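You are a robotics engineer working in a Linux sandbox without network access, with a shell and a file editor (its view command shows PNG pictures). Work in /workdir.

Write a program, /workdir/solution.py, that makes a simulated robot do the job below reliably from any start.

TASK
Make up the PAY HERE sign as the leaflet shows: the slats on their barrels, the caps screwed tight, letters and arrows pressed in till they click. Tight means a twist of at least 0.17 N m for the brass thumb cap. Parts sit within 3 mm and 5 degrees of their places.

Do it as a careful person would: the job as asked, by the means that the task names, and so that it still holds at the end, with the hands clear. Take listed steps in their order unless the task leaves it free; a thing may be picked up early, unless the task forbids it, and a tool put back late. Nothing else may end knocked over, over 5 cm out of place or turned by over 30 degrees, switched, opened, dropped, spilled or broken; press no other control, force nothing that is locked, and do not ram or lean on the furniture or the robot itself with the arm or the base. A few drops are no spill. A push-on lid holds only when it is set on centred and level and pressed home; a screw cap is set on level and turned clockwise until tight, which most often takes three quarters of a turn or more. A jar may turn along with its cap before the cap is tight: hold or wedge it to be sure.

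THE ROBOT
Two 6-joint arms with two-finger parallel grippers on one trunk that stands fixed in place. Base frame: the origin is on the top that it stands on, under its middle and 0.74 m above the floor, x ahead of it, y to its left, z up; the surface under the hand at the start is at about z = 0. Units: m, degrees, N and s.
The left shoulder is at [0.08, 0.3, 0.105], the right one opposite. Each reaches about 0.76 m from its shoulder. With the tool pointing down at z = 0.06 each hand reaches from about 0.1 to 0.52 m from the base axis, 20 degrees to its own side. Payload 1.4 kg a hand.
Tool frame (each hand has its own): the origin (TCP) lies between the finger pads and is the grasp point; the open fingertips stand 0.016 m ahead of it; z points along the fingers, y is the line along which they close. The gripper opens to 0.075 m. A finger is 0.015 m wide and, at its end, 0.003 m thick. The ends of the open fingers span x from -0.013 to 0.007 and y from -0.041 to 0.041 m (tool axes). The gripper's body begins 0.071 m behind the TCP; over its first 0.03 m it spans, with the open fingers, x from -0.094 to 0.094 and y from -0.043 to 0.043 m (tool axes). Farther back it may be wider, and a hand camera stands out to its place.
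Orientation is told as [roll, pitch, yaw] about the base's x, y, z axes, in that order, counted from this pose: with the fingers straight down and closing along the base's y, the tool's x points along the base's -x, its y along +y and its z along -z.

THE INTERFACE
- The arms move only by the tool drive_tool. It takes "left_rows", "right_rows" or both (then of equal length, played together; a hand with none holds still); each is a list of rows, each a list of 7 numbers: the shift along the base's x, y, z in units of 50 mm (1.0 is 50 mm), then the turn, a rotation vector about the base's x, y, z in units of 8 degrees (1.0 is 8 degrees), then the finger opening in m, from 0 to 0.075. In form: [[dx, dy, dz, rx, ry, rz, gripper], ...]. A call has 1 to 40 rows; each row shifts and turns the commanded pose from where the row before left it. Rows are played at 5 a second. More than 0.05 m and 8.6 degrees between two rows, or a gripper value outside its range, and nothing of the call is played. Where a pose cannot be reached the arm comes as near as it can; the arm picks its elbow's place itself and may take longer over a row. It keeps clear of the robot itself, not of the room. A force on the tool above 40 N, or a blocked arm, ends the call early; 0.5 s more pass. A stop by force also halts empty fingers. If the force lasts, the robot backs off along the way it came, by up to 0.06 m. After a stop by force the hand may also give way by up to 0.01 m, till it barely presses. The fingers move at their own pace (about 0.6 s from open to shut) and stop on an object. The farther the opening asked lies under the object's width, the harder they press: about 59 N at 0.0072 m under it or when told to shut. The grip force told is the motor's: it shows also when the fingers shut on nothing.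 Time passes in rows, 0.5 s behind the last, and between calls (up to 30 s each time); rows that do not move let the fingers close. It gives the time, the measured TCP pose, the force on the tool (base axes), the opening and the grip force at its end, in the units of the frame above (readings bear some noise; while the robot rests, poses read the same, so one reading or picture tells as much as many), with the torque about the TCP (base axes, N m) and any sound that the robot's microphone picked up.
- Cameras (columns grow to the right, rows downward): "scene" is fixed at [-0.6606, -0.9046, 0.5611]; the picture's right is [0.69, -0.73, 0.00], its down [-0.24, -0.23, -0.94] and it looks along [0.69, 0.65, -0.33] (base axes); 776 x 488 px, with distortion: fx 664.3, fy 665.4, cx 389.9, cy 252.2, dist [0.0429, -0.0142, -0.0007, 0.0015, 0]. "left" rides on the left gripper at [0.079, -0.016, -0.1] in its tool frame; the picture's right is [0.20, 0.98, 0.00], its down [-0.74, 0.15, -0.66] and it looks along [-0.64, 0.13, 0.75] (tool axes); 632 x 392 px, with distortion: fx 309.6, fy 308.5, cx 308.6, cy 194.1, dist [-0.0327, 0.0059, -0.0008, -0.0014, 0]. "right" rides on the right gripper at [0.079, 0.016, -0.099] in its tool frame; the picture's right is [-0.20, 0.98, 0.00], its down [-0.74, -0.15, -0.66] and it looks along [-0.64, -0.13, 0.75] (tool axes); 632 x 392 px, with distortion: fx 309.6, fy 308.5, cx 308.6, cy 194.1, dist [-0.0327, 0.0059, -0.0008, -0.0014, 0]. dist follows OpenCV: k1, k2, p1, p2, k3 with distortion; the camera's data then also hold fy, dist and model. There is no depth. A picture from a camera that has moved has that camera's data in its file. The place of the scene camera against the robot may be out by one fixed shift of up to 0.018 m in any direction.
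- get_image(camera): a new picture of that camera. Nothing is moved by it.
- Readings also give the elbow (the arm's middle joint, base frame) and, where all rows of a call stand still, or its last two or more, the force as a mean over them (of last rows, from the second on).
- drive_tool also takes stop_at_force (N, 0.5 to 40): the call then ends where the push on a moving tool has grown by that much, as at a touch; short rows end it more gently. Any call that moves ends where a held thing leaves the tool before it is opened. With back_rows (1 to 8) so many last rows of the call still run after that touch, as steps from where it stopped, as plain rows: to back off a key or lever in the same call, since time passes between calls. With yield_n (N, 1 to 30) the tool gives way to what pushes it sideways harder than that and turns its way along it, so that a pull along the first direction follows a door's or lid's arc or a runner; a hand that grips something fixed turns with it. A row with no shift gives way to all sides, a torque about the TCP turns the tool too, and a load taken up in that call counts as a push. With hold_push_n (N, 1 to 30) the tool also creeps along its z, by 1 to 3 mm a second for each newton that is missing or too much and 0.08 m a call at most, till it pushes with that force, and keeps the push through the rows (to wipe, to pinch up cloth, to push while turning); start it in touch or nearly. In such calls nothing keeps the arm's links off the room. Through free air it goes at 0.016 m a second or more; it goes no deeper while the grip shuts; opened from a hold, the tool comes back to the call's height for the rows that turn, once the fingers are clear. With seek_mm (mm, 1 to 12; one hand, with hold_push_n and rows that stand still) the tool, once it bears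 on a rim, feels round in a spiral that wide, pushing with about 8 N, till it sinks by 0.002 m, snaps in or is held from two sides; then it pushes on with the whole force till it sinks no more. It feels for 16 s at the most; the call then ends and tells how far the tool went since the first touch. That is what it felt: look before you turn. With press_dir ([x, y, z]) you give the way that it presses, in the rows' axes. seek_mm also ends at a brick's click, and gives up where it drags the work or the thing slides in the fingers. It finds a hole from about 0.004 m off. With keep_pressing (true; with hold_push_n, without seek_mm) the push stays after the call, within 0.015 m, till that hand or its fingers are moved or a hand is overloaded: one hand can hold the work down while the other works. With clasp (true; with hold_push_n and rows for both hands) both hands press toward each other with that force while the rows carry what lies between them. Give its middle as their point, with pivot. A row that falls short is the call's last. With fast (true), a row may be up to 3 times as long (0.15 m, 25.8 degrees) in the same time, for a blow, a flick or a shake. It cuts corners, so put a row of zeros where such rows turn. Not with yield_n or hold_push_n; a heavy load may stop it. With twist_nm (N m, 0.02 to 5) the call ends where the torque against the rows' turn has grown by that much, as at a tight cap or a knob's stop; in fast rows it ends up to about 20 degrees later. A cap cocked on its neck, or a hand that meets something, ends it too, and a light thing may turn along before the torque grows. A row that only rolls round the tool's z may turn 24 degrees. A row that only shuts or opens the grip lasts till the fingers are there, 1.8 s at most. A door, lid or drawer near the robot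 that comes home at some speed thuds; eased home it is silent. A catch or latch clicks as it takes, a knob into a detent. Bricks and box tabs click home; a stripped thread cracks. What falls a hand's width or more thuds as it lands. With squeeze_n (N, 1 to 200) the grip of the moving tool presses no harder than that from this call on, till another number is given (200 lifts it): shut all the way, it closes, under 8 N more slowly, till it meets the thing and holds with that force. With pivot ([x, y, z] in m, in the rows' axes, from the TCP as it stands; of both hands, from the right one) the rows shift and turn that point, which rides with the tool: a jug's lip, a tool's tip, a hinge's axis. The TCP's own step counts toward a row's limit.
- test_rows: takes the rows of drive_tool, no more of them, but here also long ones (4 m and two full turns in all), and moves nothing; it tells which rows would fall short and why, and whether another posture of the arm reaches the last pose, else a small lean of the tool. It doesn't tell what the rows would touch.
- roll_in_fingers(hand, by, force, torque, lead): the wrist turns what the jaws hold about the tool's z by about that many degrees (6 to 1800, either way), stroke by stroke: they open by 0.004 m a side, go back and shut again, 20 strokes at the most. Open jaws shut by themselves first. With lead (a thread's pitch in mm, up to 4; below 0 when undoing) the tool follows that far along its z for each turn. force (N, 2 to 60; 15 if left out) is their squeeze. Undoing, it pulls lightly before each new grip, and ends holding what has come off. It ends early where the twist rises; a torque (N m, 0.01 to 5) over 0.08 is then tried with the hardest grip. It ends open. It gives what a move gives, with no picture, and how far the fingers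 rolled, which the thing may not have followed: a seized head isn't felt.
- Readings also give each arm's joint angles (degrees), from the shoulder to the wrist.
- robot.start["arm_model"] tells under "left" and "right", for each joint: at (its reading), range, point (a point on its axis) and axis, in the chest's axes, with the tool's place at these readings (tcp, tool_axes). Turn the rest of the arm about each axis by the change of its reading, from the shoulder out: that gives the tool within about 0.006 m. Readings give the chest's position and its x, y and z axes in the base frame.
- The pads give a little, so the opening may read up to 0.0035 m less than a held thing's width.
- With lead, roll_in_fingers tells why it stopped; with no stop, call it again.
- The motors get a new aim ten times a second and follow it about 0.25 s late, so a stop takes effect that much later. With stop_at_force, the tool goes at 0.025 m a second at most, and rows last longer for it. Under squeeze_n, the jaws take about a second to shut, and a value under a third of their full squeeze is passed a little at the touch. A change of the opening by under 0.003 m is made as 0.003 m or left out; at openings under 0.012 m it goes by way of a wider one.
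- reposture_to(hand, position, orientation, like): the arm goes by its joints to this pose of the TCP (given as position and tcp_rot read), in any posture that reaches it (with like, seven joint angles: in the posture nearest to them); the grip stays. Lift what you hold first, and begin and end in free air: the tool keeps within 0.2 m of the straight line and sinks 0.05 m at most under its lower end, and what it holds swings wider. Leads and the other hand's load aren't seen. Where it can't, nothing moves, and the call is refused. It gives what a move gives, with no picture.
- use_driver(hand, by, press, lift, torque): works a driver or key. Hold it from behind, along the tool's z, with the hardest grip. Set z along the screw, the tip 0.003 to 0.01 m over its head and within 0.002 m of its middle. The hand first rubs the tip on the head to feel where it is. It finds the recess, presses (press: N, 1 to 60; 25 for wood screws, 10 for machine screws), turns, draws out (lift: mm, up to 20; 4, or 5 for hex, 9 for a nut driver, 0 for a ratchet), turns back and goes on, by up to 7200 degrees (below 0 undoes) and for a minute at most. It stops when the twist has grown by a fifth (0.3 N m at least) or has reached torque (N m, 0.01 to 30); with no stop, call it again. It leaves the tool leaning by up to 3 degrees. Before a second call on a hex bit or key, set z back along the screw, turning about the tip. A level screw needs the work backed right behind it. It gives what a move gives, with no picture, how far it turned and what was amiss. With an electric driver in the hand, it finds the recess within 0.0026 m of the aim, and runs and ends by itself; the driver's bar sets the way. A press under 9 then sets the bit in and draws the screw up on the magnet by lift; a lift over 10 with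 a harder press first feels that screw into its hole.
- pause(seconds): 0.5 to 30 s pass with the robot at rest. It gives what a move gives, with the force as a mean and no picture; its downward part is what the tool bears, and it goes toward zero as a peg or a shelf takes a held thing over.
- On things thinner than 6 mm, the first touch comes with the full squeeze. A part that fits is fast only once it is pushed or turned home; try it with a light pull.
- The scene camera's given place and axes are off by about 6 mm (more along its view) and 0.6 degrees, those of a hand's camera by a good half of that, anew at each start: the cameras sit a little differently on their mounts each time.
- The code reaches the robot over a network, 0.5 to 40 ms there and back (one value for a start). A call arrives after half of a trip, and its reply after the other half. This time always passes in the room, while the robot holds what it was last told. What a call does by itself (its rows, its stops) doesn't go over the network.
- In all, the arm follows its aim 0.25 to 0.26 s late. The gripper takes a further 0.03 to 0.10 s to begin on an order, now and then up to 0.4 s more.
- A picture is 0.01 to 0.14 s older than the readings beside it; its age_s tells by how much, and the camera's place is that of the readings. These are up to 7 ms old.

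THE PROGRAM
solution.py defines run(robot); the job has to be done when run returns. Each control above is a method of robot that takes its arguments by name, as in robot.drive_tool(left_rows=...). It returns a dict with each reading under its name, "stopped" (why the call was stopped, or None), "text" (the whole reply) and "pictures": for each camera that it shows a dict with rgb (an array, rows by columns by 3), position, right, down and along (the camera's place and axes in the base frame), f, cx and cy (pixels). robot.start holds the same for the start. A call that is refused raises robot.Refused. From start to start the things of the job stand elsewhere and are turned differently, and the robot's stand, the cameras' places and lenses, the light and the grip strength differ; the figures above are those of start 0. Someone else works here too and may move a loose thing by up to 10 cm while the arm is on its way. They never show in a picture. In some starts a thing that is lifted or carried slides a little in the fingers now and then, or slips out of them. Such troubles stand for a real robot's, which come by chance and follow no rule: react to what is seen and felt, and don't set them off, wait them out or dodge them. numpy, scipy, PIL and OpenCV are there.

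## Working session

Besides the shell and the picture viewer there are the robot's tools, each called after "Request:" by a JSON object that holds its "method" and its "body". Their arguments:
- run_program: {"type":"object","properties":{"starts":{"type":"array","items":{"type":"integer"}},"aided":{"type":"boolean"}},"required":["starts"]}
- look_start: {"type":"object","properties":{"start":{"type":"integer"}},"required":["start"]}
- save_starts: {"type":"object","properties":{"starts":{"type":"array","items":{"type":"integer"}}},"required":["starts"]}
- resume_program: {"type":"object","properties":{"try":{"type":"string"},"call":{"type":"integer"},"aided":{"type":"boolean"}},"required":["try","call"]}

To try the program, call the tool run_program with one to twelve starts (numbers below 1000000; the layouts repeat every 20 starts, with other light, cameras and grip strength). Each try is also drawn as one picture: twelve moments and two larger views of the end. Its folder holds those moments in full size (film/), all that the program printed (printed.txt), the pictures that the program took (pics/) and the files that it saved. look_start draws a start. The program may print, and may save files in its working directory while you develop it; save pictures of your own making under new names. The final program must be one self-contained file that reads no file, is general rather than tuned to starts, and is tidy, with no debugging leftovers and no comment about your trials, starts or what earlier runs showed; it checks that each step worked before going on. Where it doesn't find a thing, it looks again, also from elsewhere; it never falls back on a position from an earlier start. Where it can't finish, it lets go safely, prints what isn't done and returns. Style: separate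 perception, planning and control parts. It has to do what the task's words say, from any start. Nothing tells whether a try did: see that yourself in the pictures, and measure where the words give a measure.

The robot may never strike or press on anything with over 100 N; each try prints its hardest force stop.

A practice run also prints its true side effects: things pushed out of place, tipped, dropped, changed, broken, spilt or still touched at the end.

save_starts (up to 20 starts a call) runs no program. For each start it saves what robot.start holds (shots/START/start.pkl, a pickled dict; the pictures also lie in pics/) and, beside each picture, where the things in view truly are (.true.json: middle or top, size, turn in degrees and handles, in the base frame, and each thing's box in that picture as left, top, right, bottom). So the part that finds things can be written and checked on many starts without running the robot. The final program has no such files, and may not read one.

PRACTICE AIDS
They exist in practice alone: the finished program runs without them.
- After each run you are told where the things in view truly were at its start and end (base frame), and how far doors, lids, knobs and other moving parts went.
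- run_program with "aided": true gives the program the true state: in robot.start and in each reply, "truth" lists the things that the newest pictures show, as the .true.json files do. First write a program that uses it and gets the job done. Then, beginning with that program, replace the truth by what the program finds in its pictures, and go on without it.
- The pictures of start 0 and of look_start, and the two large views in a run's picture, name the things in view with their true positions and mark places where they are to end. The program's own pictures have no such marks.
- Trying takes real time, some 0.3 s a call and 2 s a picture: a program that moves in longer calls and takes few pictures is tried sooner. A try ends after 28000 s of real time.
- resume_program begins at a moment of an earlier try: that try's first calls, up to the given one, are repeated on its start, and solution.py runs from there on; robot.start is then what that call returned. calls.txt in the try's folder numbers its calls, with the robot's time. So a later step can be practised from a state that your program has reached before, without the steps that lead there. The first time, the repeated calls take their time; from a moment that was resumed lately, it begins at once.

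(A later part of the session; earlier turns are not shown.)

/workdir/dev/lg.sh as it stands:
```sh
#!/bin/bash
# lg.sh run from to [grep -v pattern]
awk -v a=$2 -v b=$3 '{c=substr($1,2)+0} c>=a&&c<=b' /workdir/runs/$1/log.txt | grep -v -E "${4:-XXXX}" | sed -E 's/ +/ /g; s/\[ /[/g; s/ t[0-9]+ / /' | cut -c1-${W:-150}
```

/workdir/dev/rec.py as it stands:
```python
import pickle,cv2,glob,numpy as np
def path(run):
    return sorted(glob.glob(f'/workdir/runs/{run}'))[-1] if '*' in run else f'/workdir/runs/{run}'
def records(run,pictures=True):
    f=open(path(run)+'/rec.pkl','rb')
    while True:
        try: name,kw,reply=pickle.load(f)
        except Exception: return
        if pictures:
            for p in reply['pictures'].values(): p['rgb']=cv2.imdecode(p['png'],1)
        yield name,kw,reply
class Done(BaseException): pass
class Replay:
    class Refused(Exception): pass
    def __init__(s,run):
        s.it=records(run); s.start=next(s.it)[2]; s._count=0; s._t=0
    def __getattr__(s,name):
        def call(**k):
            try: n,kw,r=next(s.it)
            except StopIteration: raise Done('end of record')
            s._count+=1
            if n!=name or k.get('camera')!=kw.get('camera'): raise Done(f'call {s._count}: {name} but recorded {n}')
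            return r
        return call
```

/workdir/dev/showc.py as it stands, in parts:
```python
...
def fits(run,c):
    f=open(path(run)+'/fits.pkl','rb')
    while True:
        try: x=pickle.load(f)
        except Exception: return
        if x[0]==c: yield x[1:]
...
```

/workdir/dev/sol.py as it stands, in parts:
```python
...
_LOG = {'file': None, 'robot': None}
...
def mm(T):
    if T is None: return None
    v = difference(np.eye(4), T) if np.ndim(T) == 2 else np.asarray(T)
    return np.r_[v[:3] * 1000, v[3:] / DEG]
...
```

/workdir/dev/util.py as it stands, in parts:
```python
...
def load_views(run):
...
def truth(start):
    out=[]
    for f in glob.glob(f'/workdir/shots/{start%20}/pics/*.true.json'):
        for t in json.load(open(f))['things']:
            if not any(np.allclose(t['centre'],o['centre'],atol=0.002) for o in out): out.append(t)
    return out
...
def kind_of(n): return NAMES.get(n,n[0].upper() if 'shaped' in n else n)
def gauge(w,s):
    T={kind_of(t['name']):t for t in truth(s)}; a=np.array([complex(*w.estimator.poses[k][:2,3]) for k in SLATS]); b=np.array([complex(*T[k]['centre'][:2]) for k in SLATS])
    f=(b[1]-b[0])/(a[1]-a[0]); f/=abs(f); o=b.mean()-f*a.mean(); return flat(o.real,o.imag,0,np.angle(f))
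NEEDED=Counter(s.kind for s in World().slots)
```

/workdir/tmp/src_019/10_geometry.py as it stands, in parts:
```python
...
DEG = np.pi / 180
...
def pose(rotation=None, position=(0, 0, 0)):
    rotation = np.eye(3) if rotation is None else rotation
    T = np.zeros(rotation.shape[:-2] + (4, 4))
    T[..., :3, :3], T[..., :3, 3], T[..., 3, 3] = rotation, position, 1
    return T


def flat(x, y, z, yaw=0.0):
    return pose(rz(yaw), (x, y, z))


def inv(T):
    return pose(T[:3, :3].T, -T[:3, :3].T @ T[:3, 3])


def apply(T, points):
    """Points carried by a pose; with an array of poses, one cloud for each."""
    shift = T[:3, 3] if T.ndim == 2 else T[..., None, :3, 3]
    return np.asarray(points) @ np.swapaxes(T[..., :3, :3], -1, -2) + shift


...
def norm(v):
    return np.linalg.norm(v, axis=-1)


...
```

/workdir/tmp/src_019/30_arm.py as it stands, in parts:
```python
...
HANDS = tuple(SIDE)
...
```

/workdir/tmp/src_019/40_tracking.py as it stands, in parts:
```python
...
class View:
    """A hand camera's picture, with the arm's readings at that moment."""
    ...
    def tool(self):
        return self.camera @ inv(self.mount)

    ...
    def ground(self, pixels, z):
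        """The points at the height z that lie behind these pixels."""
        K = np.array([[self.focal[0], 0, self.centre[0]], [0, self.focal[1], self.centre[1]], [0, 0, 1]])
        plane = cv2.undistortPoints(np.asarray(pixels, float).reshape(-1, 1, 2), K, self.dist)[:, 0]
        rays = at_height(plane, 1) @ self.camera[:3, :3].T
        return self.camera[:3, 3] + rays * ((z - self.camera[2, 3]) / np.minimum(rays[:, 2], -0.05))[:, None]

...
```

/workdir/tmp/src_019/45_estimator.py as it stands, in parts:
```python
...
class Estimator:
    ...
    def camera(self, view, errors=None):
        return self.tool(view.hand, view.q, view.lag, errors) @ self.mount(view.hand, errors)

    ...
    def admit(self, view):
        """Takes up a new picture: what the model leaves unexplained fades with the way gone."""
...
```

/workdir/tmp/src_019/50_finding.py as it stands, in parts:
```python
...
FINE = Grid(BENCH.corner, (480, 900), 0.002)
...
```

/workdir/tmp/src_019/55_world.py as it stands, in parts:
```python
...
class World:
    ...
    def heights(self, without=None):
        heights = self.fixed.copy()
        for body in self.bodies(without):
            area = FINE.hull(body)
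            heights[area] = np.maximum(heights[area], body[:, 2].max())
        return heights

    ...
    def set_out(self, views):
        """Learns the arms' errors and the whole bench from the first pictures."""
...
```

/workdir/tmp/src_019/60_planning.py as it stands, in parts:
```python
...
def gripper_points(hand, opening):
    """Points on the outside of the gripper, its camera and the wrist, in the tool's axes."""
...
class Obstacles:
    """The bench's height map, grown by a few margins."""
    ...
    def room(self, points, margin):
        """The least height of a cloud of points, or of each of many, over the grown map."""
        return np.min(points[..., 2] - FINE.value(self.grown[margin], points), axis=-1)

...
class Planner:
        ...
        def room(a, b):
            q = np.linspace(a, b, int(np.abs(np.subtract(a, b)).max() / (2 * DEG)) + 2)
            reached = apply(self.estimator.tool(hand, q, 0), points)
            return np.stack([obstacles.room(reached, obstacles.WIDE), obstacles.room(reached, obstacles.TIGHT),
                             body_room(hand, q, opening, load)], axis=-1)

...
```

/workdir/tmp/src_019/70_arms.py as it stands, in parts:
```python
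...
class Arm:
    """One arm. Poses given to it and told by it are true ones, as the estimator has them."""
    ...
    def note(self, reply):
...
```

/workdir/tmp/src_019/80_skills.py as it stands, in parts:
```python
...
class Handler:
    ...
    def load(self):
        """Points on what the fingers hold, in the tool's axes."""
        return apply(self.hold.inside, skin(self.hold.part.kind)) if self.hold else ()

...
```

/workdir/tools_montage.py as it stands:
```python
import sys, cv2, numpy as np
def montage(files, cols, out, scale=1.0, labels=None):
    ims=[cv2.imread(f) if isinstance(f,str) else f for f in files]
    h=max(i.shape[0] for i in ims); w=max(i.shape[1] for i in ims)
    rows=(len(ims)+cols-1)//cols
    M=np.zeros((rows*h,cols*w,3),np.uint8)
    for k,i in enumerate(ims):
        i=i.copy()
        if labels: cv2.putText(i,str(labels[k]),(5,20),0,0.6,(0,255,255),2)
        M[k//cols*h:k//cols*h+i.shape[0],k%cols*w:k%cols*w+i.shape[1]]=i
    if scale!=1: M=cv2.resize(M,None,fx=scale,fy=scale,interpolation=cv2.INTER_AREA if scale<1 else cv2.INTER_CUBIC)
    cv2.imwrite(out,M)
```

```bash
cd /workdir; sed -n 200,300p src/50_finding.py; cat dev/tail_log.py; cat dev/t5.py; ls runs/019_start35
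```

```text
    for view in views:
        colour, known = from_above(view, view.colours(1.0), BENCH, 0, view.cover(grow=6))
        total, seen = total + known * colour[..., 1], seen + known
        brown &= ~known | (colour[..., 0] > 1.3 * colour[..., 2])
    taken = np.any([BENCH.hull(points, 0.016) for points in flat_things], axis=0)
    brown = cv2.morphologyEx((brown & (seen > 0) & ~taken).astype(np.uint8), cv2.MORPH_CLOSE, disc(3))
    count, labels = cv2.connectedComponents(cv2.morphologyEx(brown, cv2.MORPH_OPEN, np.ones((2, 2), np.uint8)))
    spots = np.vstack([dark_spots(view, view.cover(), PEGBOARD_HEIGHT) for view in views])
    holes = np.bincount(BENCH.value(labels, spots), minlength=count)
    cells = BENCH.points(0)
    heights = np.zeros(BENCH.shape)
    for label in range(1, count):
        patch = cells[labels == label][:, :2].astype(np.float32)
        area = len(patch) * BENCH.pace ** 2
        if holes[label] > 12 and 0.02 < area < 0.05:
            heights[BENCH.hull(cv2.boxPoints(cv2.minAreaRect(patch)))] = PEGBOARD_HEIGHT
        elif area > 0.003:
            heights[BENCH.hull(patch) if area < 0.07 else labels == label] = BOX_HEIGHT
    grey = np.where((seen > 0) & ~taken & (heights == 0), total / np.maximum(seen, 1), 1.0)
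    leaflet = leaflet_pose(np.clip(grey, 0.55, 1.4))
    cells = FINE.points(0)
    heights = BENCH.value(heights, cells).astype(np.float32)
    if leaflet is not None:
        behind, aside, _ = np.moveaxis(apply(inv(centred_leaflet(views, leaflet)), cells), -1, 0)
        under = (behind > -0.004) & (np.abs(aside) < LEAFLET_WIDTH / 2 + 0.001)
        heights[under] = np.minimum(0.02 + behind[under] / np.tan(LEAFLET_LEAN), 0.35)
    for hand in HANDS:
        offset = cells - BASE[hand]
        heights[(np.abs(offset[..., 0]) < 0.04) & (np.abs(offset[..., 1]) < 0.105)] = 0.004
        heights[norm(offset[..., :2]) < 0.045] = 0.16
    heights[norm(cells[..., :2]) < 0.056] = 0.04
    heights[(cells[..., 0] < 0) & (np.abs(cells[..., 1]) < 0.03)] = 0.06
    return heights


def part_tint(colour, kind):
    """How much each pixel has the colour of this kind of part."""
    red, green, blue = np.moveaxis(colour, -1, 0) + 0.03
    if kind in BRASS:
        return (np.minimum(red, green) - blue) / (green + blue)
    return (red - green) / (red + green) if kind == "arrow" else blue / 2


def part_seeds(view, mask):
    """Points where the picture has a small white, red or brass patch within the mask, each with the kinds it may be."""
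    colour = view.colours(1.0)
    per_metre = view.focal[0] / max(view.camera[2, 3] - 0.02, 0.1)
    white = tuple(kind for kind in LETTERS if kind != "arrow")
    seeds = []
    for kinds, width, least, contrast in ((white, 0.022, 0.8, 0.085), (("arrow",), 0.045, 0.6, 0.1), (BRASS, 0.042, 0.6, 0.11)):
        tint = part_tint(colour, kinds[0])
        size = int(width * per_metre)
        patches = cv2.morphologyEx(tint, cv2.MORPH_TOPHAT, np.ones((size, size), np.uint8)) > contrast
        patches &= mask & (tint > {white: 0.5, ("arrow",): 0.19, BRASS: 0.17}[kinds])
        patches = cv2.morphologyEx(patches.astype(np.uint8), cv2.MORPH_OPEN, disc(0.0035 * per_metre))
        _, _, stats, centres = cv2.connectedComponentsWithStats(patches)
        centres = centres[1:][stats[1:, cv2.CC_STAT_AREA] > least * 1e-4 * per_metre ** 2]
        points = view.ground(centres, 0.016) if len(centres) else []
        seeds += [(point, kinds) for point in points if steep(view, point)]
    return seeds


STENCIL, STENCIL_YAWS = Grid(np.full(2, -0.030), (41, 41), 0.0015), np.arange(0, 360, 7.5) * DEG


@functools.lru_cache(maxsize=None)
def stencils(kind):
    """For each yaw, +1 inside the letter and -1 in a band around it."""
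    fine = Grid(STENCIL.corner - 0.0005, (123, 123), 0.0005)
    result = []
    for yaw in STENCIL_YAWS:
        shape = np.zeros(fine.shape, np.uint8)
        cv2.fillPoly(shape, [fine.cells(ring @ rz(yaw)[:2, :2].T)[:, ::-1].astype(np.int32) for ring in OUTLINES[kind]], 1)
        signed = 2.0 * shape - cv2.dilate(shape, disc(17))
        result.append(cv2.resize(signed, STENCIL.shape, interpolation=cv2.INTER_AREA).ravel())
    return np.array(result, np.float32)


def letter_guesses(view, point, kinds, z, count=3):
    """The kinds, places and yaws whose stencils agree best with the picture round this point."""
    patch = Grid(point[:2] + STENCIL.corner - 10 * STENCIL.pace, (61, 61), STENCIL.pace)
    tint = view.sample(part_tint(view.colours(0.8), kinds[0]), view.pixels(patch.points(z)))
    windows = np.lib.stride_tricks.sliding_window_view(tint, STENCIL.shape).reshape(21 * 21, -1).T
    guesses = []
    for kind in kinds:
        signed = stencils(kind)
        weight = np.abs(signed) / np.abs(signed).sum(axis=1, keepdims=True)
        centred = np.sign(signed) - np.sum(weight * np.sign(signed), axis=1, keepdims=True)
        variance = (weight @ windows ** 2 - (weight @ windows) ** 2 + 1e-4) * np.sum(weight * centred ** 2, axis=1)[:, None]
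        agreement = (weight * centred) @ windows / np.sqrt(variance)
        for _ in range(2):
            turned, window = np.unravel_index(np.argmax(agreement), agreement.shape)
            middle = point[:2] + (np.array(divmod(window, 21)) - 10) * STENCIL.pace
            guesses.append((float(agreement.max()), kind, *middle, STENCIL_YAWS[turned]))
            agreement[np.abs(wrap(STENCIL_YAWS - STENCIL_YAWS[turned])) < 40 * DEG] = -1
    guesses.sort(reverse=True)
    return [guess[1:] for guess in guesses[:count] if guess[0] > max(0.5, guesses[0][0] - 0.12)]


def stance_guesses(view, kind, pixel, floor, cover, count=5):
    """The poses, in any stance on a top of this height, whose edges agree best with the picture round this pixel."""

np.set_printoptions(precision=1, suppress=True, linewidth=200)
_LOG = {'file': None, 'robot': None}
def said(r):
    keep=[l for l in r['text'].splitlines() if not l.startswith(('t:','left_','right_','chest','stops so','left joints','right joints','truth'))]
    return ' | '.join(keep)+(' STOP '+str(r['stopped']) if r['stopped'] else '')
def log(*a):
    r = _LOG['robot']
    print(f'c{getattr(r, "_count", 0)} t{getattr(r, "_t", 0):.0f}', *[f'{x:.2f}' if isinstance(x, float) else x for x in a], file=_LOG['file'], flush=True)
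def mm(T):
    if T is None: return None
    v = difference(np.eye(4), T) if np.ndim(T) == 2 else np.asarray(T)
    return np.r_[v[:3] * 1000, v[3:] / DEG]
def log_fit(view, kind, X):
    if _LOG.get('fits'):
        import pickle
        pickle.dump((getattr(_LOG['robot'], '_count', 0), kind, X), _LOG['fits']); _LOG['fits'].flush()
def begin(robot):
    robot = _Recorder(robot); _LOG.update(file=open('log.txt', 'w'), robot=robot, fits=open('fits.pkl', 'wb')); cv2.setNumThreads(1)
    return robot
def checkpoint(worker, name):
    log('STEP', name)
from util import *
import time,pickle,sol
sol._LOG['file']=open('/dev/null','w')
for s in eval(sys.argv[1]):
    V=[v for v in load_views(f'{"007" if s<10 else "011"}_start{s}')]; w=World(); t=time.time(); w.set_out(V); G=gauge(w,s); line=f'{s} {time.time()-t:.0f}s plate {yaw_of(w.estimator.poses["plate"])/DEG:.0f}'
    pickle.dump(w,open(f'../tmp/w{s}.pkl','wb'))
    for k,n in NEEDED.items():
        if k in SLATS: continue
        P=[p for p in w.loose if p.kind==k]; line+=f' | {k}'+(f' **{len(P)}/{n}**' if len(P)!=n else '')
        for p in P:
            T=G@p.pose; c=apply(T,(0,0,-HEIGHT[k]/2)); tr=[t for t in truth(s) if kind_of(t['name'])==k and norm(t['centre'][:2]-c[:2])<0.02]
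            line+=f' {p.quality:.2f}'+((f'({norm(tr[0]["centre"]-c)*1000:.0f}'+(f',{wrap(yaw_of(T)-tr[0]["yaw"]*DEG)/DEG:.0f}°' if k in LETTERS else '')+(f',t{tilt_of(T)/DEG:.0f}/{tr[0]["tilt"]}' if k in LEANING or tilt_of(T)>0.1 else '')+')') if tr else (f'@{c[:2]}' if len(P)!=n else '(?)'))
    print(line,flush=True)
calls.txt
film
film.png
fits.pkl
log.txt
pics
printed.txt
rec.pkl
solution.py
```

```bash
cd /workdir/dev; grep -n "BOX_HEIGHT" ../src/*.py; cat > t30.py <<'E'
from util import *
import pickle,sol
sol._LOG['file']=open('/dev/null','w')
run=sys.argv[1]; V=[v for v in load_views(run)][:24]; w=World(); w.set_out(V); pickle.dump(w,open(f'../tmp/w_{run}.pkl','wb'))
s=int(run.split('start')[1]); G=gauge(w,s)
print('gauge',mm(G))
im=cv2.applyColorMap(np.clip(w.heights()*255/0.12,0,255).astype(np.uint8),cv2.COLORMAP_TURBO)
im=cv2.resize(im,None,fx=2,fy=2,interpolation=cv2.INTER_NEAREST)
for t in truth(s):
    if kind_of(t['name']) not in NEEDED:
        print(t['name'],t['centre'],t.get('size'),t['yaw'])
        if 'size' in t:
            sx,sy=np.array(t['size'][:2])/2
            P=apply(inv(G)@flat(*t['centre'],t['yaw']*DEG),[(sx,sy,0),(-sx,sy,0),(-sx,-sy,0),(sx,-sy,0)])
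            c=((P[:,:2]-FINE.corner)/FINE.pace*2+1)[:,::-1]
            cv2.polylines(im,[np.round(c).astype(np.int32)],True,(255,255,255),1)
cv2.imwrite('../tmp/a.png',im[::-1,::-1])
E
python3 t30.py 019_start35; python3 -c "
import json,glob
for f in sorted(glob.glob('/workdir/shots/15/pics/*.true.json')):
    print(f,[ (t['name']) for t in json.load(open(f))['things']])
"
```

```text
../src/20_parts.py:14:PEGBOARD_HEIGHT, BOX_HEIGHT, LEAFLET_WIDTH, LEAFLET_LEAN = 0.012, 0.07, 0.42, 15 * DEG
../src/50_finding.py:217:            heights[BENCH.hull(patch) if area < 0.07 else labels == label] = BOX_HEIGHT
gauge [-4.85 -0.69  0.    0.    0.    0.31]
/workdir/shots/15/pics/000_left.true.json ['brass barrel', 'brass barrel', 'brass barrel', 'brass barrel', 'oak slat', 'walnut slat', 'brass thumb cap', 'brass thumb cap', 'brass thumb cap', 'brass thumb cap', 'red arrow', 'p-shaped letter', 'a-shaped letter', 'y-shaped letter', 'red arrow', 'h-shaped letter']
/workdir/shots/15/pics/000_right.true.json ['brass barrel', 'brass barrel', 'brass barrel', 'brass barrel', 'oak slat', 'walnut slat', 'brass thumb cap', 'brass thumb cap', 'brass thumb cap', 'brass thumb cap', 'red arrow', 'p-shaped letter', 'a-shaped letter', 'y-shaped letter', 'red arrow', 'h-shaped letter']
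/workdir/shots/15/pics/000_scene.true.json ['brass barrel', 'brass barrel', 'brass barrel', 'brass barrel', 'oak slat', 'walnut slat', 'brass thumb cap', 'brass thumb cap', 'brass thumb cap', 'brass thumb cap', 'red arrow', 'p-shaped letter', 'a-shaped letter', 'y-shaped letter', 'red arrow', 'h-shaped letter']
```

View /workdir/tmp/a.png

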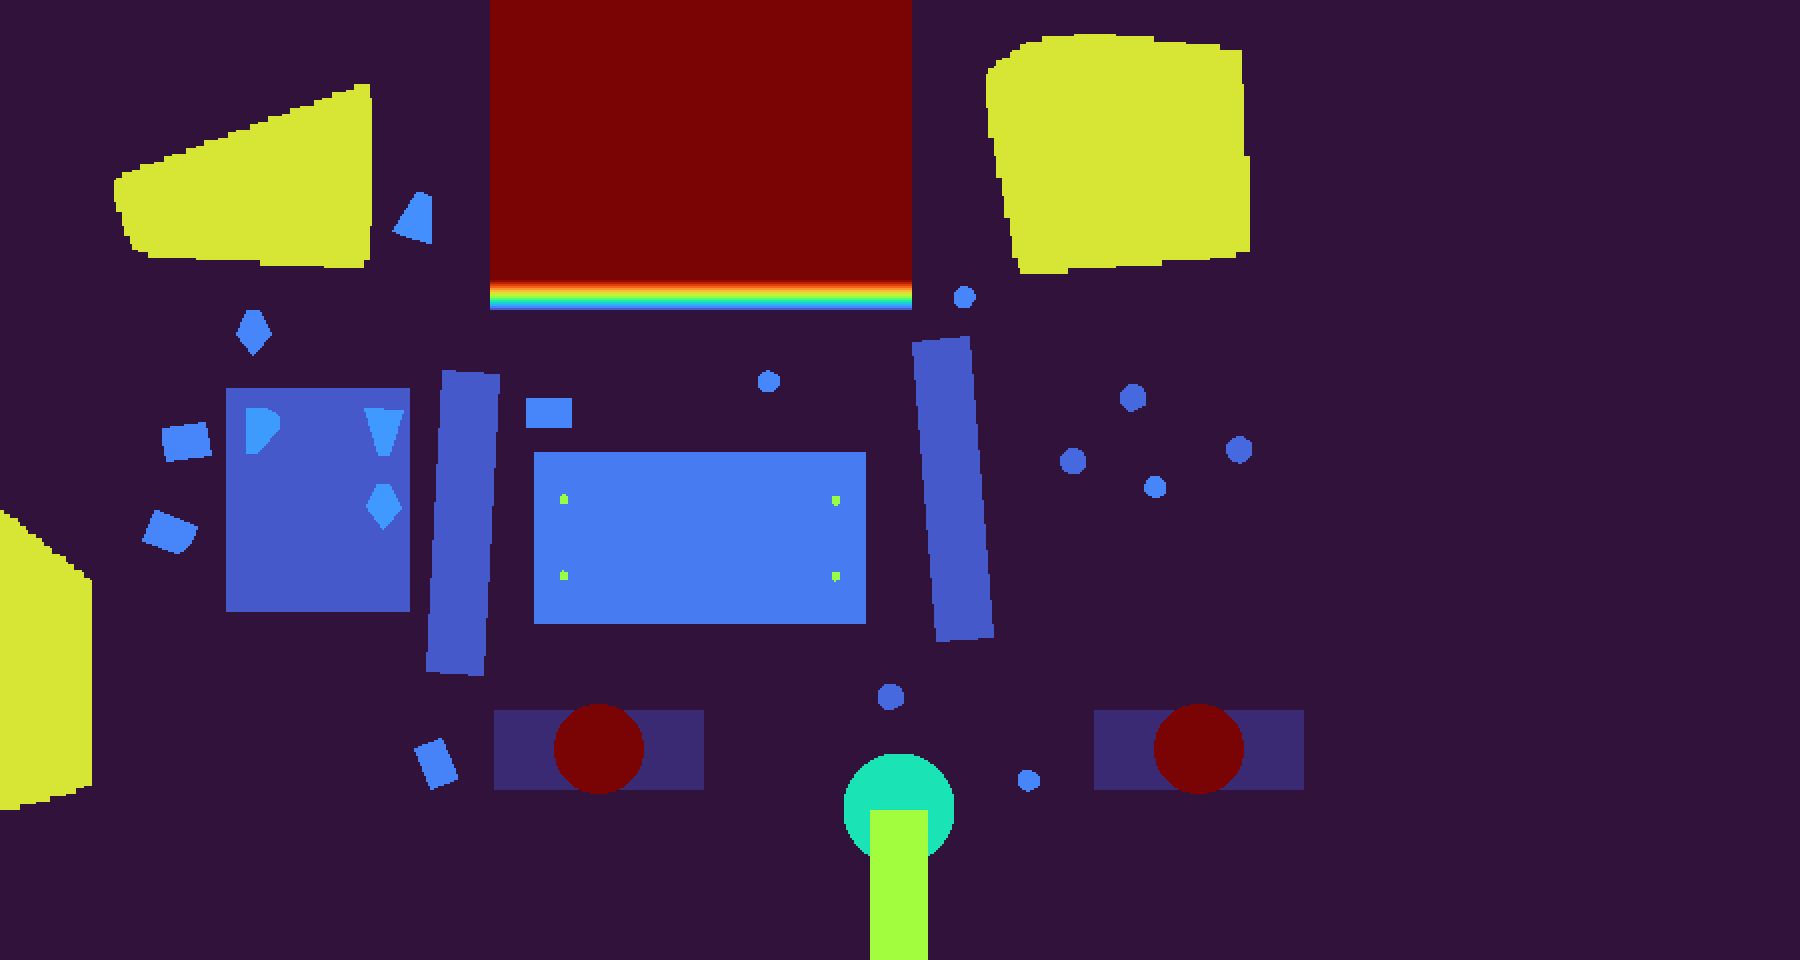

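```bash
cd /workdir/dev; sed -n 30,50p showc.py; cat > t31.py <<'E'
from util import *
import pickle,sol
sol._LOG['file']=open('/dev/null','w')
run='019_start35'; w=pickle.load(open(f'../tmp/w_{run}.pkl','rb'))
est=Estimator()
class Rb: pass
F={}
f=open(path(run)+'/fits.pkl','rb')
while True:
    try: x=pickle.load(f)
    except Exception: break
    F.setdefault(x[0],[]).append(x[1:])
for i,(n,k,r) in enumerate(records(run,False)):
    if n=='start':
        rb=Rb(); rb.start=r; arms={h:Arm(rb,h,w.estimator) for h in HANDS}
    elif 'left_position' in r:
        for h in HANDS:
            if h+'_rows' in k: arms[h].note(r)
        if 872<=i<=877 or 912<=i<=916 or 937<=i<=943: print(i,'q',np.round(arms['left'].q/DEG),'tcp',arms['left'].pose[:3,3]*1000,'F',r['left_ft_force'],'M',r['left_moment'],'w',r['left_width'],len(k['left_rows']),np.sum(k['left_rows'],axis=0)[:3]*50)
    if n=='get_image' and i in (873,875):
        p=r['pictures']['left']; p['rgb']=cv2.imdecode(p['png'],1); a=arms['left']; v=View('left',p,a.opening,a.lag); w.estimator.admit(v)
        print(i,'A',mm(v.camera@[X for k,X in F[i] if k=='A'][0]), 'tool z',v.tool[:3,2],'y',v.tool[:3,1])
        pts={873:[((193,370),(190,215)),((298,240),(306,157))],875:[((803-632,339),(802-632,153)),((921-632,220),(932-632,132))]}[i]
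        for b,t in pts:
            for flip in (0,):
                B=v.ground(np.array([b],float),0)[0]
                zs=np.arange(0.03,0.12,0.001); d=[norm(v.ground(np.array([t],float),z)[0][:2]-B[:2]) for z in zs]
                print('  corner',B*1000,'top',zs[np.argmin(d)]*1000,min(d)*1000)
        P=apply(v.tool,gripper_points('left',a.opening)); ob=Obstacles(w.heights(without=[p for p in w.loose if p.kind=='A'][0]))
        print('  room',[round(ob.room(P,m)*1000) for m in ob.grown])
        print('  left-most pts',P[np.argsort(-P[:,1])[:400]][P[np.argsort(-P[:,1])[:400]][:,2]<0.1][:8]*1000)
E
python3 t31.py; grep -n "FINGER_" ../src/20_parts.py ../src/40_tracking.py | head
```

```text
        v=View(h,p,0.02)
        for kind,X in fits(*it):
            for u in v.project(apply(X,model_edges(kind,inv(X)[:3,3]).points)):
                if np.all(np.abs(u)<2000): cv2.circle(im,tuple(np.round((u+.5)*scale-.5).astype(int)),0 if scale<2.5 else 1,(255,0,255),-1)
    if abs(crop)==1: im=im[int(90*scale):int(250*scale),int(215*scale):int(405*scale)]
    ims.append(np.ascontiguousarray(im[::-1,::-1])); labels.append(f'{it[0][-2:]} c{it[1]}')
montage(ims,cols,'/workdir/tmp/a.png',labels=labels,scale=1)
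872 q [ 22.  44.  58.  48. -11.  19.] tcp [570.82 487.06  72.5 ] F [-1.8, -1.2, -0.6] M [-0.04, 0.02, -0.02] w 0.0484 18 [256.1  385.45 -27.82]
873 A [ 596.    480.2    19.36   -8.26  -16.01 -107.09] tool z [ 0.53 -0.01 -0.85] y [-0.    1.   -0.01]
  corner [3083.84  145.6   788.06] top 30.0 2181.679112604728
  corner [1199.72  562.13    0.  ] top 30.0 569.4731514358842
  room [55, 55, 26, -8]
  left-most pts [[547.16 526.58  95.76]
 [552.57 522.51  87.5 ]
 [557.97 518.44  79.25]
 [587.9  518.28  98.15]
 [562.   517.27  73.29]
 [587.01 517.18  89.08]
 [566.04 516.1   67.34]
 [586.12 516.07  80.02]]
874 q [ 23.  45.  63.  42. -13.  20.] tcp [576.77 486.85  51.15] F [1.0, 0.1, 1.6] M [0.06, 0.06, 0.02] w 0.0484 4 [  2.07   3.11 -30.45]
875 A [ 594.49  483.05   19.27   -8.19  -15.65 -106.78] tool z [ 0.56 -0.03 -0.83] y [ 0.02  1.   -0.02]
  corner [2463.92   30.47  522.41] top 30.0 1877.561302720174
  corner [936.11 502.03   0.  ] top 30.0 367.6965558380252
  room [34, 3, 3, -36]
  left-most pts [[536.64 536.76  97.58]
 [538.5  536.38  94.81]
 [540.36 536.01  92.04]
 [542.23 535.63  89.27]
 [547.77 531.33  81.22]
 [553.32 527.04  73.17]
 [592.17 524.53  99.  ]
 [558.87 522.75  65.13]]
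876 q [ 23.  45.  63.  42. -13.  20.] tcp [576.74 487.18  48.94] F [-1.3, -2.3, 4.4] M [0.2, 0.05, 0.12] w 0.0482 2 [ -5.41   5.09 -11.91]
877 q [ 22.  47.  54.  50. -10.  19.] tcp [578.91 487.99  67.23] F [-0.7, -0.6, 0.1] M [-0.05, 0.02, -0.01] w 0.0484 6 [10.78 -9.78 34.42]
912 q [ 23.  45.  64.  41. -12.  20.] tcp [574.39 487.97  43.02] F [-2.5, -3.7, 2.4] M [0.18, 0.02, 0.08] w 0.0484 2 [-2.77  4.05 -9.98]
913 q [ 23.  45.  64.  41. -12.  20.] tcp [574.04 488.95  42.6 ] F [-1.1, -3.6, 3.3] M [0.22, 0.09, 0.11] w 0.0482 2 [-3.39  4.54 -3.68]
914 q [22. 45. 65. 39. -9. 19.] tcp [576.22 489.46  36.14] F [-1.0, -2.8, 8.1] M [0.41, 0.04, 0.16] w 0.0482 4 [  3.34  -9.36 -15.33]
915 q [ 22.  46.  67.  38. -11.  19.] tcp [575.78 482.21  19.06] F [1.3, -0.3, 1.0] M [0.01, 0.03, 0.01] w 0.0484 3 [ -5.64  -0.55 -15.59]
916 q [ 22.  46.  65.  40. -11.  19.] tcp [574.15 481.59  27.14] F [-1.4, -0.1, -0.6] M [0.0, 0.02, 0.01] w 0.0484 3 [-0.03  0.01 15.  ]
937 q [22. 67. 20. 74. -8. 18.] tcp [575.2  495.08  45.7 ] F [-1.4, -4.3, 3.0] M [0.27, 0.01, 0.09] w 0.0486 2 [ -1.25   8.56 -11.92]
938 q [24. 68. 19. 73. -7. 19.] tcp [575.65 511.77  37.22] F [-4.3, -3.5, 2.5] M [0.16, -0.14, -0.04] w 0.0488 2 [-1.55  9.06 -6.32]
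939 q [23. 65. 25. 70. -7. 19.] tcp [571.17 511.15  36.41] F [-0.9, -0.2, 2.4] M [-0.1, 0.01, -0.03] w 0.0488 2 [-1.35 -8.77  2.18]
940 q [23. 66. 22. 72. -7. 19.] tcp [569.96 511.3   36.2 ] F [-0.6, -1.2, 1.2] M [-0.04, -0.02, -0.03] w 0.0488 2 [-0.14 -0.05  4.97]
941 q [23. 70. 14. 77. -7. 19.] tcp [570.6  511.67  37.49] F [-1.0, 0.4, 1.8] M [-0.03, -0.03, -0.02] w 0.0488 2 [ 1.15 -0.22  5.17]
942 q [23. 66. 23. 71. -7. 19.] tcp [570.81 511.44  38.91] F [-1.7, -1.4, -0.1] M [-0.02, -0.02, 0.0] w 0.0488 2 [ 0.41 -0.45  3.87]
943 q [23. 66. 21. 73. -7. 19.] tcp [571.22 511.87  44.03] F [-1.6, -0.6, 1.3] M [0.03, -0.02, 0.04] w 0.0488 2 [ 0.2  -0.24  2.47]
../src/40_tracking.py:211:        outer = finger_points(FINGER_OUTER, side, opening)
../src/40_tracking.py:213:        inner = finger_points(FINGER_BACK if pad_shows else FINGER_FRONT, side, opening)
../src/40_tracking.py:217:        tip = finger_points([(FINGER_OUTER[0] + FINGER_FRONT[0]) / 2] * 3, side, opening)
../src/40_tracking.py:311:        tip = np.vstack([FINGER_OUTER[:2], FINGER_FRONT[:2], FINGER_BACK[:2]])
../src/40_tracking.py:312:        root = np.vstack([FINGER_OUTER[1:], FINGER_FRONT[1:], FINGER_BACK[1:]])
```

```bash
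cd /workdir/dev; sed -i 's/np.array(\[b\],float)/np.array([(631,391)],float)-b/; s/np.array(\[t\],float)/np.array([(631,391)],float)-t/' t31.py; python3 t31.py | grep -A2 " A "; grep -n "^FINGER_" -A1 ../src/*.py
```

```text
873 A [ 596.    480.2    19.36   -8.26  -16.01 -107.09] tool z [ 0.53 -0.01 -0.85] y [-0.    1.   -0.01]
  corner [540.4  527.89   0.  ] top 70.00000000000003 0.5368752305230756
  corner [680.04 517.97   0.  ] top 70.00000000000003 2.430679726567696
--
875 A [ 594.49  483.05   19.27   -8.19  -15.65 -106.78] tool z [ 0.56 -0.03 -0.83] y [ 0.02  1.   -0.02]
  corner [539.81 530.74   0.  ] top 69.00000000000003 1.4232375608199945
  corner [682.12 522.53   0.  ] top 70.00000000000003 2.4521236405011155
../src/30_arm.py:22:FINGER_OUTER = np.array([(6.5, 2.0, 15.8), (7.4, 6.45, -13.0), (7.9, 22.4, -52.6), (7.9, 23.5, -66)]) * MM
../src/30_arm.py:23:FINGER_FRONT = np.array([(5.2, -0.3, 15.1), (4.4, 0.1, -5.6), (5.1, 3.3, -62.1)]) * MM
../src/30_arm.py:24:FINGER_BACK = np.array([(-5.6, 0, 15.7), (-16.5, -0.2, 3.0), (-63.5, 2.7, -50.6)]) * MM
../src/30_arm.py-25-
```

```bash
cd /workdir; cat src/20_parts.py; ls runs | grep -E 'start(15|35|18|38|8|28|17|37|11|31)$' | tr '\n' ' '
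```

```text
# =====================================================================
# The parts and the plan of the sign (the leaflet)
#
# Every part has its origin in the middle of its top face, with x to the
# right and y to the top of the finished sign.
# =====================================================================

PLATE_SIZE = (0.330, 0.170, 0.018)
SLAT_SIZE = (0.300, 0.056, 0.012)
STUD_X, STUD_Y, STUD_LENGTH, STUD_RADIUS = 0.136, 0.038, 0.040, 0.0038
BARREL_RADIUS, BARREL_HEIGHT, BORE_RADIUS = 0.010, 0.020, 0.0044
CAP_RADIUS, CAP_HEIGHT = 0.0125, 0.0145
LETTER_BODY, PEG_LENGTH, PEG_RADIUS, PEG_HOLE_RADIUS, END_HOLE_RADIUS = 0.012, 0.008, 0.002, 0.0023, 0.0043
PEGBOARD_HEIGHT, BOX_HEIGHT, LEAFLET_WIDTH, LEAFLET_LEAN = 0.012, 0.07, 0.42, 15 * DEG
LETTER_PITCH, LETTER_ROUNDING, PLATE_ROUNDING = 0.048, 0.0005, 0.002
SLAT_TOP = BARREL_HEIGHT + SLAT_SIZE[2]   # above the plate
ROWS = {"oak": ("arrow", "P", "A", "Y", "arrow"), "walnut": ("H", "E", "R", "E")}
ROW_Y = {"oak": STUD_Y, "walnut": -STUD_Y}
STUDS = [(x, y) for y in (STUD_Y, -STUD_Y) for x in (-STUD_X, STUD_X)]

# Outlines in mm, anticlockwise round the material; then the two pegs.
OUTLINES = {
    "arrow": [[(0, -22), (17.1, -1.4), (6.2, -1.4), (6.2, 22), (-6.2, 22), (-6.2, -1.4), (-17.1, -1.4)]],
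    "P": [[(-16, -22), (-5.6, -22), (-5.6, -5.3), (2, -5.3), (7.3, -4.4), (11.9, -1.6), (15, 3), (16, 8.4),
           (15, 13.7), (11.9, 18.3), (7.3, 21.1), (2, 22), (-16, 22)],
          [(-5.6, 3.7), (-5.6, 13), (2, 13), (5.3, 11.7), (6.6, 8.4), (5.3, 5), (2, 3.7)]],
    "A": [[(-19.2, -22), (-8.4, -22), (-6, -13.3), (6, -13.3), (8.4, -22), (19.2, -22), (5.8, 22), (-5.8, 22)],
          [(-3.5, -5.3), (0, 6.1), (3.5, -5.3)]],
    "Y": [[(-5.15, -22), (5.15, -22), (5.15, -3.1), (18.55, 22), (7.4, 22), (0, 8.9), (-7.4, 22), (-18.55, 22),
           (-5.15, -3.1)]],
    "H": [[(-16.3, -22), (-5.9, -22), (-5.9, -4.5), (5.9, -4.5), (5.9, -22), (16.3, -22), (16.3, 22), (5.9, 22),
           (5.9, 4.5), (-5.9, 4.5), (-5.9, 22), (-16.3, 22)]],
    "E": [[(-14.4, -22), (14.4, -22), (14.4, -13), (-4, -13), (-4, -4.5), (11.4, -4.5), (11.4, 4.5), (-4, 4.5),
           (-4, 13), (14.4, 13), (14.4, 22), (-14.4, 22)]],
    "R": [[(-16.8, -22), (-6.4, -22), (-6.4, -5), (-2.6, -5), (5.4, -22), (16.8, -22), (7.7, -3.3), (11.6, -0.8),
           (14.4, 3.3), (15.4, 8.5), (14.4, 13.7), (11.3, 18.3), (6.7, 21.1), (1.4, 22), (-16.8, 22)],
          [(-6.4, 4), (-6.4, 13), (1.4, 13), (4.7, 11.7), (6, 8.5), (4.7, 5.3), (1.4, 4)]],
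}
PEGS = {
    "arrow": [(0, 15), (0, -10)], "P": [(1.1, 17.5), (-10.9, -16)], "A": [(0, 14), (12, -16)],
    "Y": [(9.6, 16), (0, -16)], "H": [(-11, 15), (11, -15)], "E": [(6.8, 17.5), (-9.2, -16)],
    "R": [(-11.5, 16), (8.7, -16.4)],
}
OUTLINES = {kind: [np.array(ring) * MM for ring in rings] for kind, rings in OUTLINES.items()}
PEGS = {kind: np.array(pegs) * MM for kind, pegs in PEGS.items()}
LETTERS = tuple(OUTLINES)
BRASS = ("barrel", "cap")
SLATS = tuple(ROWS)
LEANING = ("A", "Y")   # these two always tip over their pegs on a bare top
HEIGHT = {"plate": PLATE_SIZE[2], "barrel": BARREL_HEIGHT, "cap": CAP_HEIGHT,
          **dict.fromkeys(SLATS, SLAT_SIZE[2]), **dict.fromkeys(LETTERS, LETTER_BODY + PEG_LENGTH)}
LEAD_IN = {"barrel": STUD_LENGTH, "cap": STUD_LENGTH - SLAT_TOP, **dict.fromkeys(SLATS, STUD_LENGTH - BARREL_HEIGHT),
           **dict.fromkeys(LETTERS, PEG_LENGTH)}   # from the first touch to the seat
THREAD_PITCH, THREAD_LENGTH = 0.00125, 0.005


def letter_x(slat, index):
    return (index - (len(ROWS[slat]) - 1) / 2) * LETTER_PITCH


def peg_holes(slat):
    return np.vstack([PEGS[kind] + (letter_x(slat, i), 0) for i, kind in enumerate(ROWS[slat])])


def footprint(kind):
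    if kind in LETTERS:
        return OUTLINES[kind][0]
    if kind in BRASS:
        return circle(BARREL_RADIUS if kind == "barrel" else CAP_RADIUS, 16)
    return rectangle(*(PLATE_SIZE if kind == "plate" else SLAT_SIZE)[:2])


def corners(kind):
    """Points whose hull holds the part's body."""
    depth = LETTER_BODY if kind in LETTERS else HEIGHT[kind]
    return np.vstack([at_height(footprint(kind), 0), at_height(footprint(kind), -depth)])


@functools.lru_cache(maxsize=None)
def middle_of(kind):
    """The centre of mass."""
    outer, *holes = (cv2.moments(np.float32(ring / MM)) for ring in OUTLINES.get(kind, [footprint(kind)]))
    area, x, y = (outer[m] - sum(hole[m] for hole in holes) for m in ("m00", "m10", "m01"))
    return np.array([x / area * MM, y / area * MM, corners(kind)[:, 2].mean()])


def extremes(kind):
    """Points whose hull holds the whole part."""
    return np.vstack([corners(kind)] + [at_height(circle(PEG_RADIUS, 8, peg), -HEIGHT[kind]) for peg in PEGS.get(kind, ())])


def laid(kind, down):
    """The pose in which a part touches a top at the height 0 with this direction of its own downward."""
    axis = np.cross(down, (0, 0, -1)) + (0, 1e-9, 0)
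    R = turn(axis / norm(axis) * np.arctan2(norm(axis), -down[2]))
    return pose(R, (*-R[:2] @ middle_of(kind), -np.min(extremes(kind) @ R[2])))


def steadiness(kind, T):
    """By what angle a part that is laid in the pose T can be tipped before it falls over."""
    points = apply(T, extremes(kind))
    support = cv2.convexHull(np.float32(points[points[:, 2] < 0.0002, :2] / MM))
    return np.arctan2(cv2.pointPolygonTest(support, (0, 0), True) * MM, apply(T, middle_of(kind))[2])


@functools.lru_cache(maxsize=None)
def stances(kind):
    """The poses in which a part can rest on a level top, from the most upright one on."""
    if kind not in LETTERS:
        return [laid(kind, down) for down in ((0, 0, -1), (1, 0, 0), (0, 0, 1))[:{"barrel": 2, "cap": 3}.get(kind, 1)]]
    faces, poses = ConvexHull(extremes(kind)).equations[:, :3], []
    for T in (laid(kind, down) for down in faces[np.argsort(faces[:, 2])]):
        if steadiness(kind, T) > (0 if tilt_of(T) < 45 * DEG else 5 * DEG) and all(T[2, :3] @ S[2, :3] < 0.995 for S in poses):
            poses.append(T)
    return poses


def flipped(kind, T):
    """The pose in which a symmetrical part fills the same space, but with its face and its underside swapped."""
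    return T @ pose((rx if kind == "E" else ry)(np.pi), (0, 0, corners(kind)[:, 2].min()))


def likest(kind, T, other):
    """Of the poses in which a part is just as in the pose T, the one that is nearest to the other pose."""
    if kind == "barrel" and T[:3, 2] @ other[:3, 2] < -0.5:
        T = flipped(kind, T)
    spin = yaw_of(inv(T) @ other)
    return T @ pose(rz(spin if kind in BRASS else np.pi * (kind == "H" and abs(spin) > np.pi / 2)))


def overturn(T):
    """0 for a part that is upright or leans, 1 for one on its side and 2 for one that is upside down."""
    return round(tilt_of(T) / (90 * DEG))


def levelled(kind, T):
    """The pose T of a toppled part, tipped about its middle into the stance that it is near to, if any."""
    spin = rz(np.arctan2(-T[2, 1], -T[2, 0]) if kind in BRASS else 0)
    up = max((T[:3, :3] @ spin @ S[2, :3] for S in stances(kind)), key=lambda up: up[2])
    if not overturn(T) or up[2] < np.cos(12 * DEG):
        return T
    middle = apply(T, middle_of(kind))
    return pose(turn(np.cross(up, (0, 0, 1))), middle) @ moved(T, -middle)


004_start8 005_start8 006_start8 007_start8 010_start8 011_start11 011_start15 011_start17 011_start18 012_start8 014_start11 014_start15 014_start17 014_start18 016_start28 019_start31 019_start35 019_start37 019_start38 
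```

```bash
cd /workdir/dev; for x in "30 1050 1062" "30 1104 1116" "33 1018 1030" "34 733 752" "36 1138 1150"; do set -- $x; echo "== $1"; W=190 ./lg.sh 019_start$1 $2 $3 'feel|hover|height|track|near|measured' | head -14; done
```

```text
== 30
c1052 PLAN H [149.5 250.5 20.1] slot 15 left cost 5.89 final tilt 0.00 w 44.00 
c1058 SAID left hand out of reach, approached as far as the arm can: row 2 (row 2: the arm would meet the robot's body; short by 0.005 m and 0.0 degrees)
c1059 SAID left hand out of reach, approached as far as the arm can: row 1 (row 1: the arm would meet the robot's body; short by 0.011 m and 0.0 degrees)
c1059 SETBACK something is in the way
c1061 PLAN E [526.3 270.5 19.5] slot 18 left cost 5.64 final tilt 10.00 w 44.00 
== 30
c1106 PLAN H [148.9 252.1 20.4] slot 15 left cost 10.82 final tilt 0.00 w 44.00 
c1112 SAID left hand out of reach, approached as far as the arm can: row 2 (row 2: the arm would meet the robot's body; short by 0.006 m and 0.0 degrees)
c1113 SAID left hand out of reach, approached as far as the arm can: row 1 (row 1: the arm would meet the robot's body; short by 0.013 m and 0.0 degrees)
c1113 SETBACK something is in the way
c1115 PLAN H [148.2 252. 20.5] slot 15 left cost 9.36 final tilt 0.00 w 32.60 
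== 33
c1018 wider (0.78, 12) (1.0, 18)
c1018 PLAN E [187.5 121.5 17.6] slot 18 right cost 1.91 final tilt 0.00 w 44.00 
c1026 SAID right hand out of reach, approached as far as the arm can: row 2 (row 2: the arm would meet the robot's body; short by 0.004 m and 0.0 degrees)
c1027 SAID right hand out of reach, approached as far as the arm can: row 1 (row 1: the arm would meet the robot's body; short by 0.015 m and 0.0 degrees)
c1027 SETBACK something is in the way
c1029 PLAN E [186.9 121.4 20.1] slot 18 right cost 7.85 final tilt 10.00 w 25.80 
== 34
c734 touch [0.8 -1.2 1. ] F [0.3 0.1 1.1]
c735 SAID heard: snap
c735 pressed left 20 tilt 8.96 [0.4 -1.1 -1.6] F [-1. -0.2 19.1] True
c738 PLAN arrow [195.6 237.2 19.9] slot 14 left cost 6.84 final tilt 0.00 w 44.00 
c741 SAID left hand out of reach, approached as far as the arm can: row 2 (row 2: the arm would meet the robot's body; short by 0.012 m and 0.0 degrees)
c743 SAID left hand out of reach, approached as far as the arm can: row 1 (row 1: the arm would meet the robot's body; short by 0.015 m and 1.0 degrees)
c743 SETBACK something is in the way
c745 PLAN arrow [194.7 236.8 19.9] slot 14 left cost 10.47 final tilt 0.00 w 44.00 
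c748 SAID left hand out of reach, approached as far as the arm can: row 2 (row 2: the arm would meet the robot's body; short by 0.01 m and 0.0 degrees)
c750 SAID left hand out of reach, approached as far as the arm can: row 1 (row 1: the arm would meet the robot's body; short by 0.012 m and 0.0 degrees)
c750 SETBACK something is in the way
c752 PLAN arrow [194.4 236.9 19.7] slot 14 left cost 11.56 STAGED tilt 0.00 w 26.30 ROUGH
== 36
c1140 PLAN E [108.8 172.8 19.7] slot 16 right cost 10.31 final tilt 10.00 w 44.00 
c1146 SAID right hand out of reach, approached as far as the arm can: row 1 (row 1: the arm would meet the robot's body; short by 0.005 m and 1.0 degrees)
c1146 SETBACK something is in the way
```

```bash
cd /workdir/dev; for x in "36 1147 1275" "38 705 760" "37 762 800" "30 640 670"; do set -- $x; echo "== $1"; W=190 ./lg.sh 019_start$1 $2 $3 'feel|hover|height|track|near|measured|in_fingers|route|turned|twist|SEARCH|at grasp' | head -40; done
```

```text
== 36
c1151 PLAN E [488.6 -1.5 19.2] slot 18 left cost 12.69 STAGED tilt -12.00 w 44.00 
c1161 stalled [-3.1 0. 10.5 0.3 -0.3 0.1] [3. -2.8 9.7]
c1161 SETBACK something is in the way
c1163 PLAN E [488.9 -1.8 20.5] slot 16 left cost 9.51 final tilt 20.00 w 44.00 
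c1167 wider (0.95, 3) (0.95, 3)
c1175 gripped 44.20 of 44.00 [-1.7 -2.8 -1.4 0.6 -0.2 -0.5] F [0. 0.7 0.9]
c1177 SETBACK the E does not sit in the fingers as it should
c1179 set down at [191.1 -21.8 20. 0. 0. -60. ]
c1183 down [-0.8 0.3 -4. 0.1 -0.1 0.1] F [0.4 -0.2 0.6]
c1187 wider (0.5, 9) (1.0, 20)
c1187 SETBACK the E is not where it was
c1189 PLAN E [199.1 -36.9 18.9] slot 18 right cost 0.06 final tilt 0.00 w 44.00 
c1201 gripped 43.20 of 44.00 [0.2 0.6 0.8 -0.1 0.1 0.2] F [0.5 -0.8 -0.1]
c1225 touch [0.6 0.7 1.8] F [0.3 0.9 2. ]
c1226 SAID heard: snap
c1226 pressed right 20 tilt 9.04 [0.6 0.3 -0.4] F [-1. -1.2 19.1] True
c1228 PLAN E [108.2 173.9 19.8] slot 16 left cost 13.80 STAGED tilt -12.00 w 25.80 ROUGH
c1238 gripped 26.80 of 25.80 [-0.4 -0.5 0.6 -0.3 0. 0.1] F [1.3 -1. -0.1]
c1240 set down at [127.9 100. 20. -0. 0. 180. ]
c1247 down [-1. 1.2 -0.9 0.3 0.2 0.1] F [-0.1 -0.6 -0.4]
c1251 wider (0.72, 20) (0.97, 23)
c1251 SETBACK the E is not where it was
c1253 PLAN E [138.8 97.9 15.7] slot 16 right cost 4.09 final tilt 10.00 w 44.00 
c1266 gripped 42.90 of 44.00 [0.5 0.9 1.1 -0. 0.2 0.1] F [0.5 0.6 0.1]
== 38
c711 gripped 37.60 of 36.70 [0.9 0.6 1.2 0.2 0.1 -0.1] F [1.1 0.8 0.9]
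c713 set down at [448.1 281.1 20. -0. 0. 60. ]
c717 stalled [4.8 1. 2.8 -0.2 0.8 0.1] [-1.6 -0.4 1.7]
c717 SETBACK something is in the way
c719 set down at [448.1 281.1 20. -0. 0. 60. ]
c726 down [-1.9 -2.2 6.3 -1.2 0.9 -0.2] F [-2.9 0.1 11.8]
c732 wider (0.33, 14) (0.95, 14)
c732 SETBACK the A is not where it was
c734 PLAN A [454.4 293.3 17.1] slot 12 left cost 0.84 final tilt 0.00 w 44.00 
c744 gripped 42.80 of 44.00 [0.8 0.4 0.9 0.1 -0. 0.1] F [-0.9 -0.2 0.1]
== 37
c771 stalled [-4.9 1.5 -1.8 -0.5 -1.2 0.3] [-2.8 -1.3 0.1]
c771 SETBACK the fingers did not get round the Y
c774 PLAN Y [608.8 427.9 18. ] slot 13 left cost 19.13 STAGED tilt 10.00 w 10.30 ROUGH
c783 stalled [2.4 1.6 6.9 -0.4 0.5 0.1] [4.8 0.2 5.7]
c783 SETBACK something is in the way
c785 PLAN Y [604.7 428.1 17.6] slot 13 left cost 22.76 STAGED tilt 20.00 w 44.00 ROUGH
c795 gripped 45.10 of 44.00 [0.2 0.9 0.3 -0.4 0.1 -0.1] F [2.3 0.1 0.3]
c797 set down at [427.9 176.4 20. 0. 0. -30. ]
== 30
c646 PLAN cap [528.4 -326.3 14.5] slot 6 right cost 11.44 STAGED tilt 0.00 w 25.00 
c655 stalled [-0.5 2.1 6.3 0.1 0.2 -0. ] [-3.3 -0.6 4.4]
c655 SETBACK something is in the way
c657 PLAN cap [530.3 -327.9 14.5] slot 6 right cost 11.92 STAGED tilt 0.00 w 25.00 ROUGH
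c668 gripped 23.80 of 25.00 [-0.2 -0.3 -0.2 -0. 0. -0. ] F [0.9 0.3 1. ]
c670 set down at [190. -80. 14.5 -0. 0. 30. ]
```

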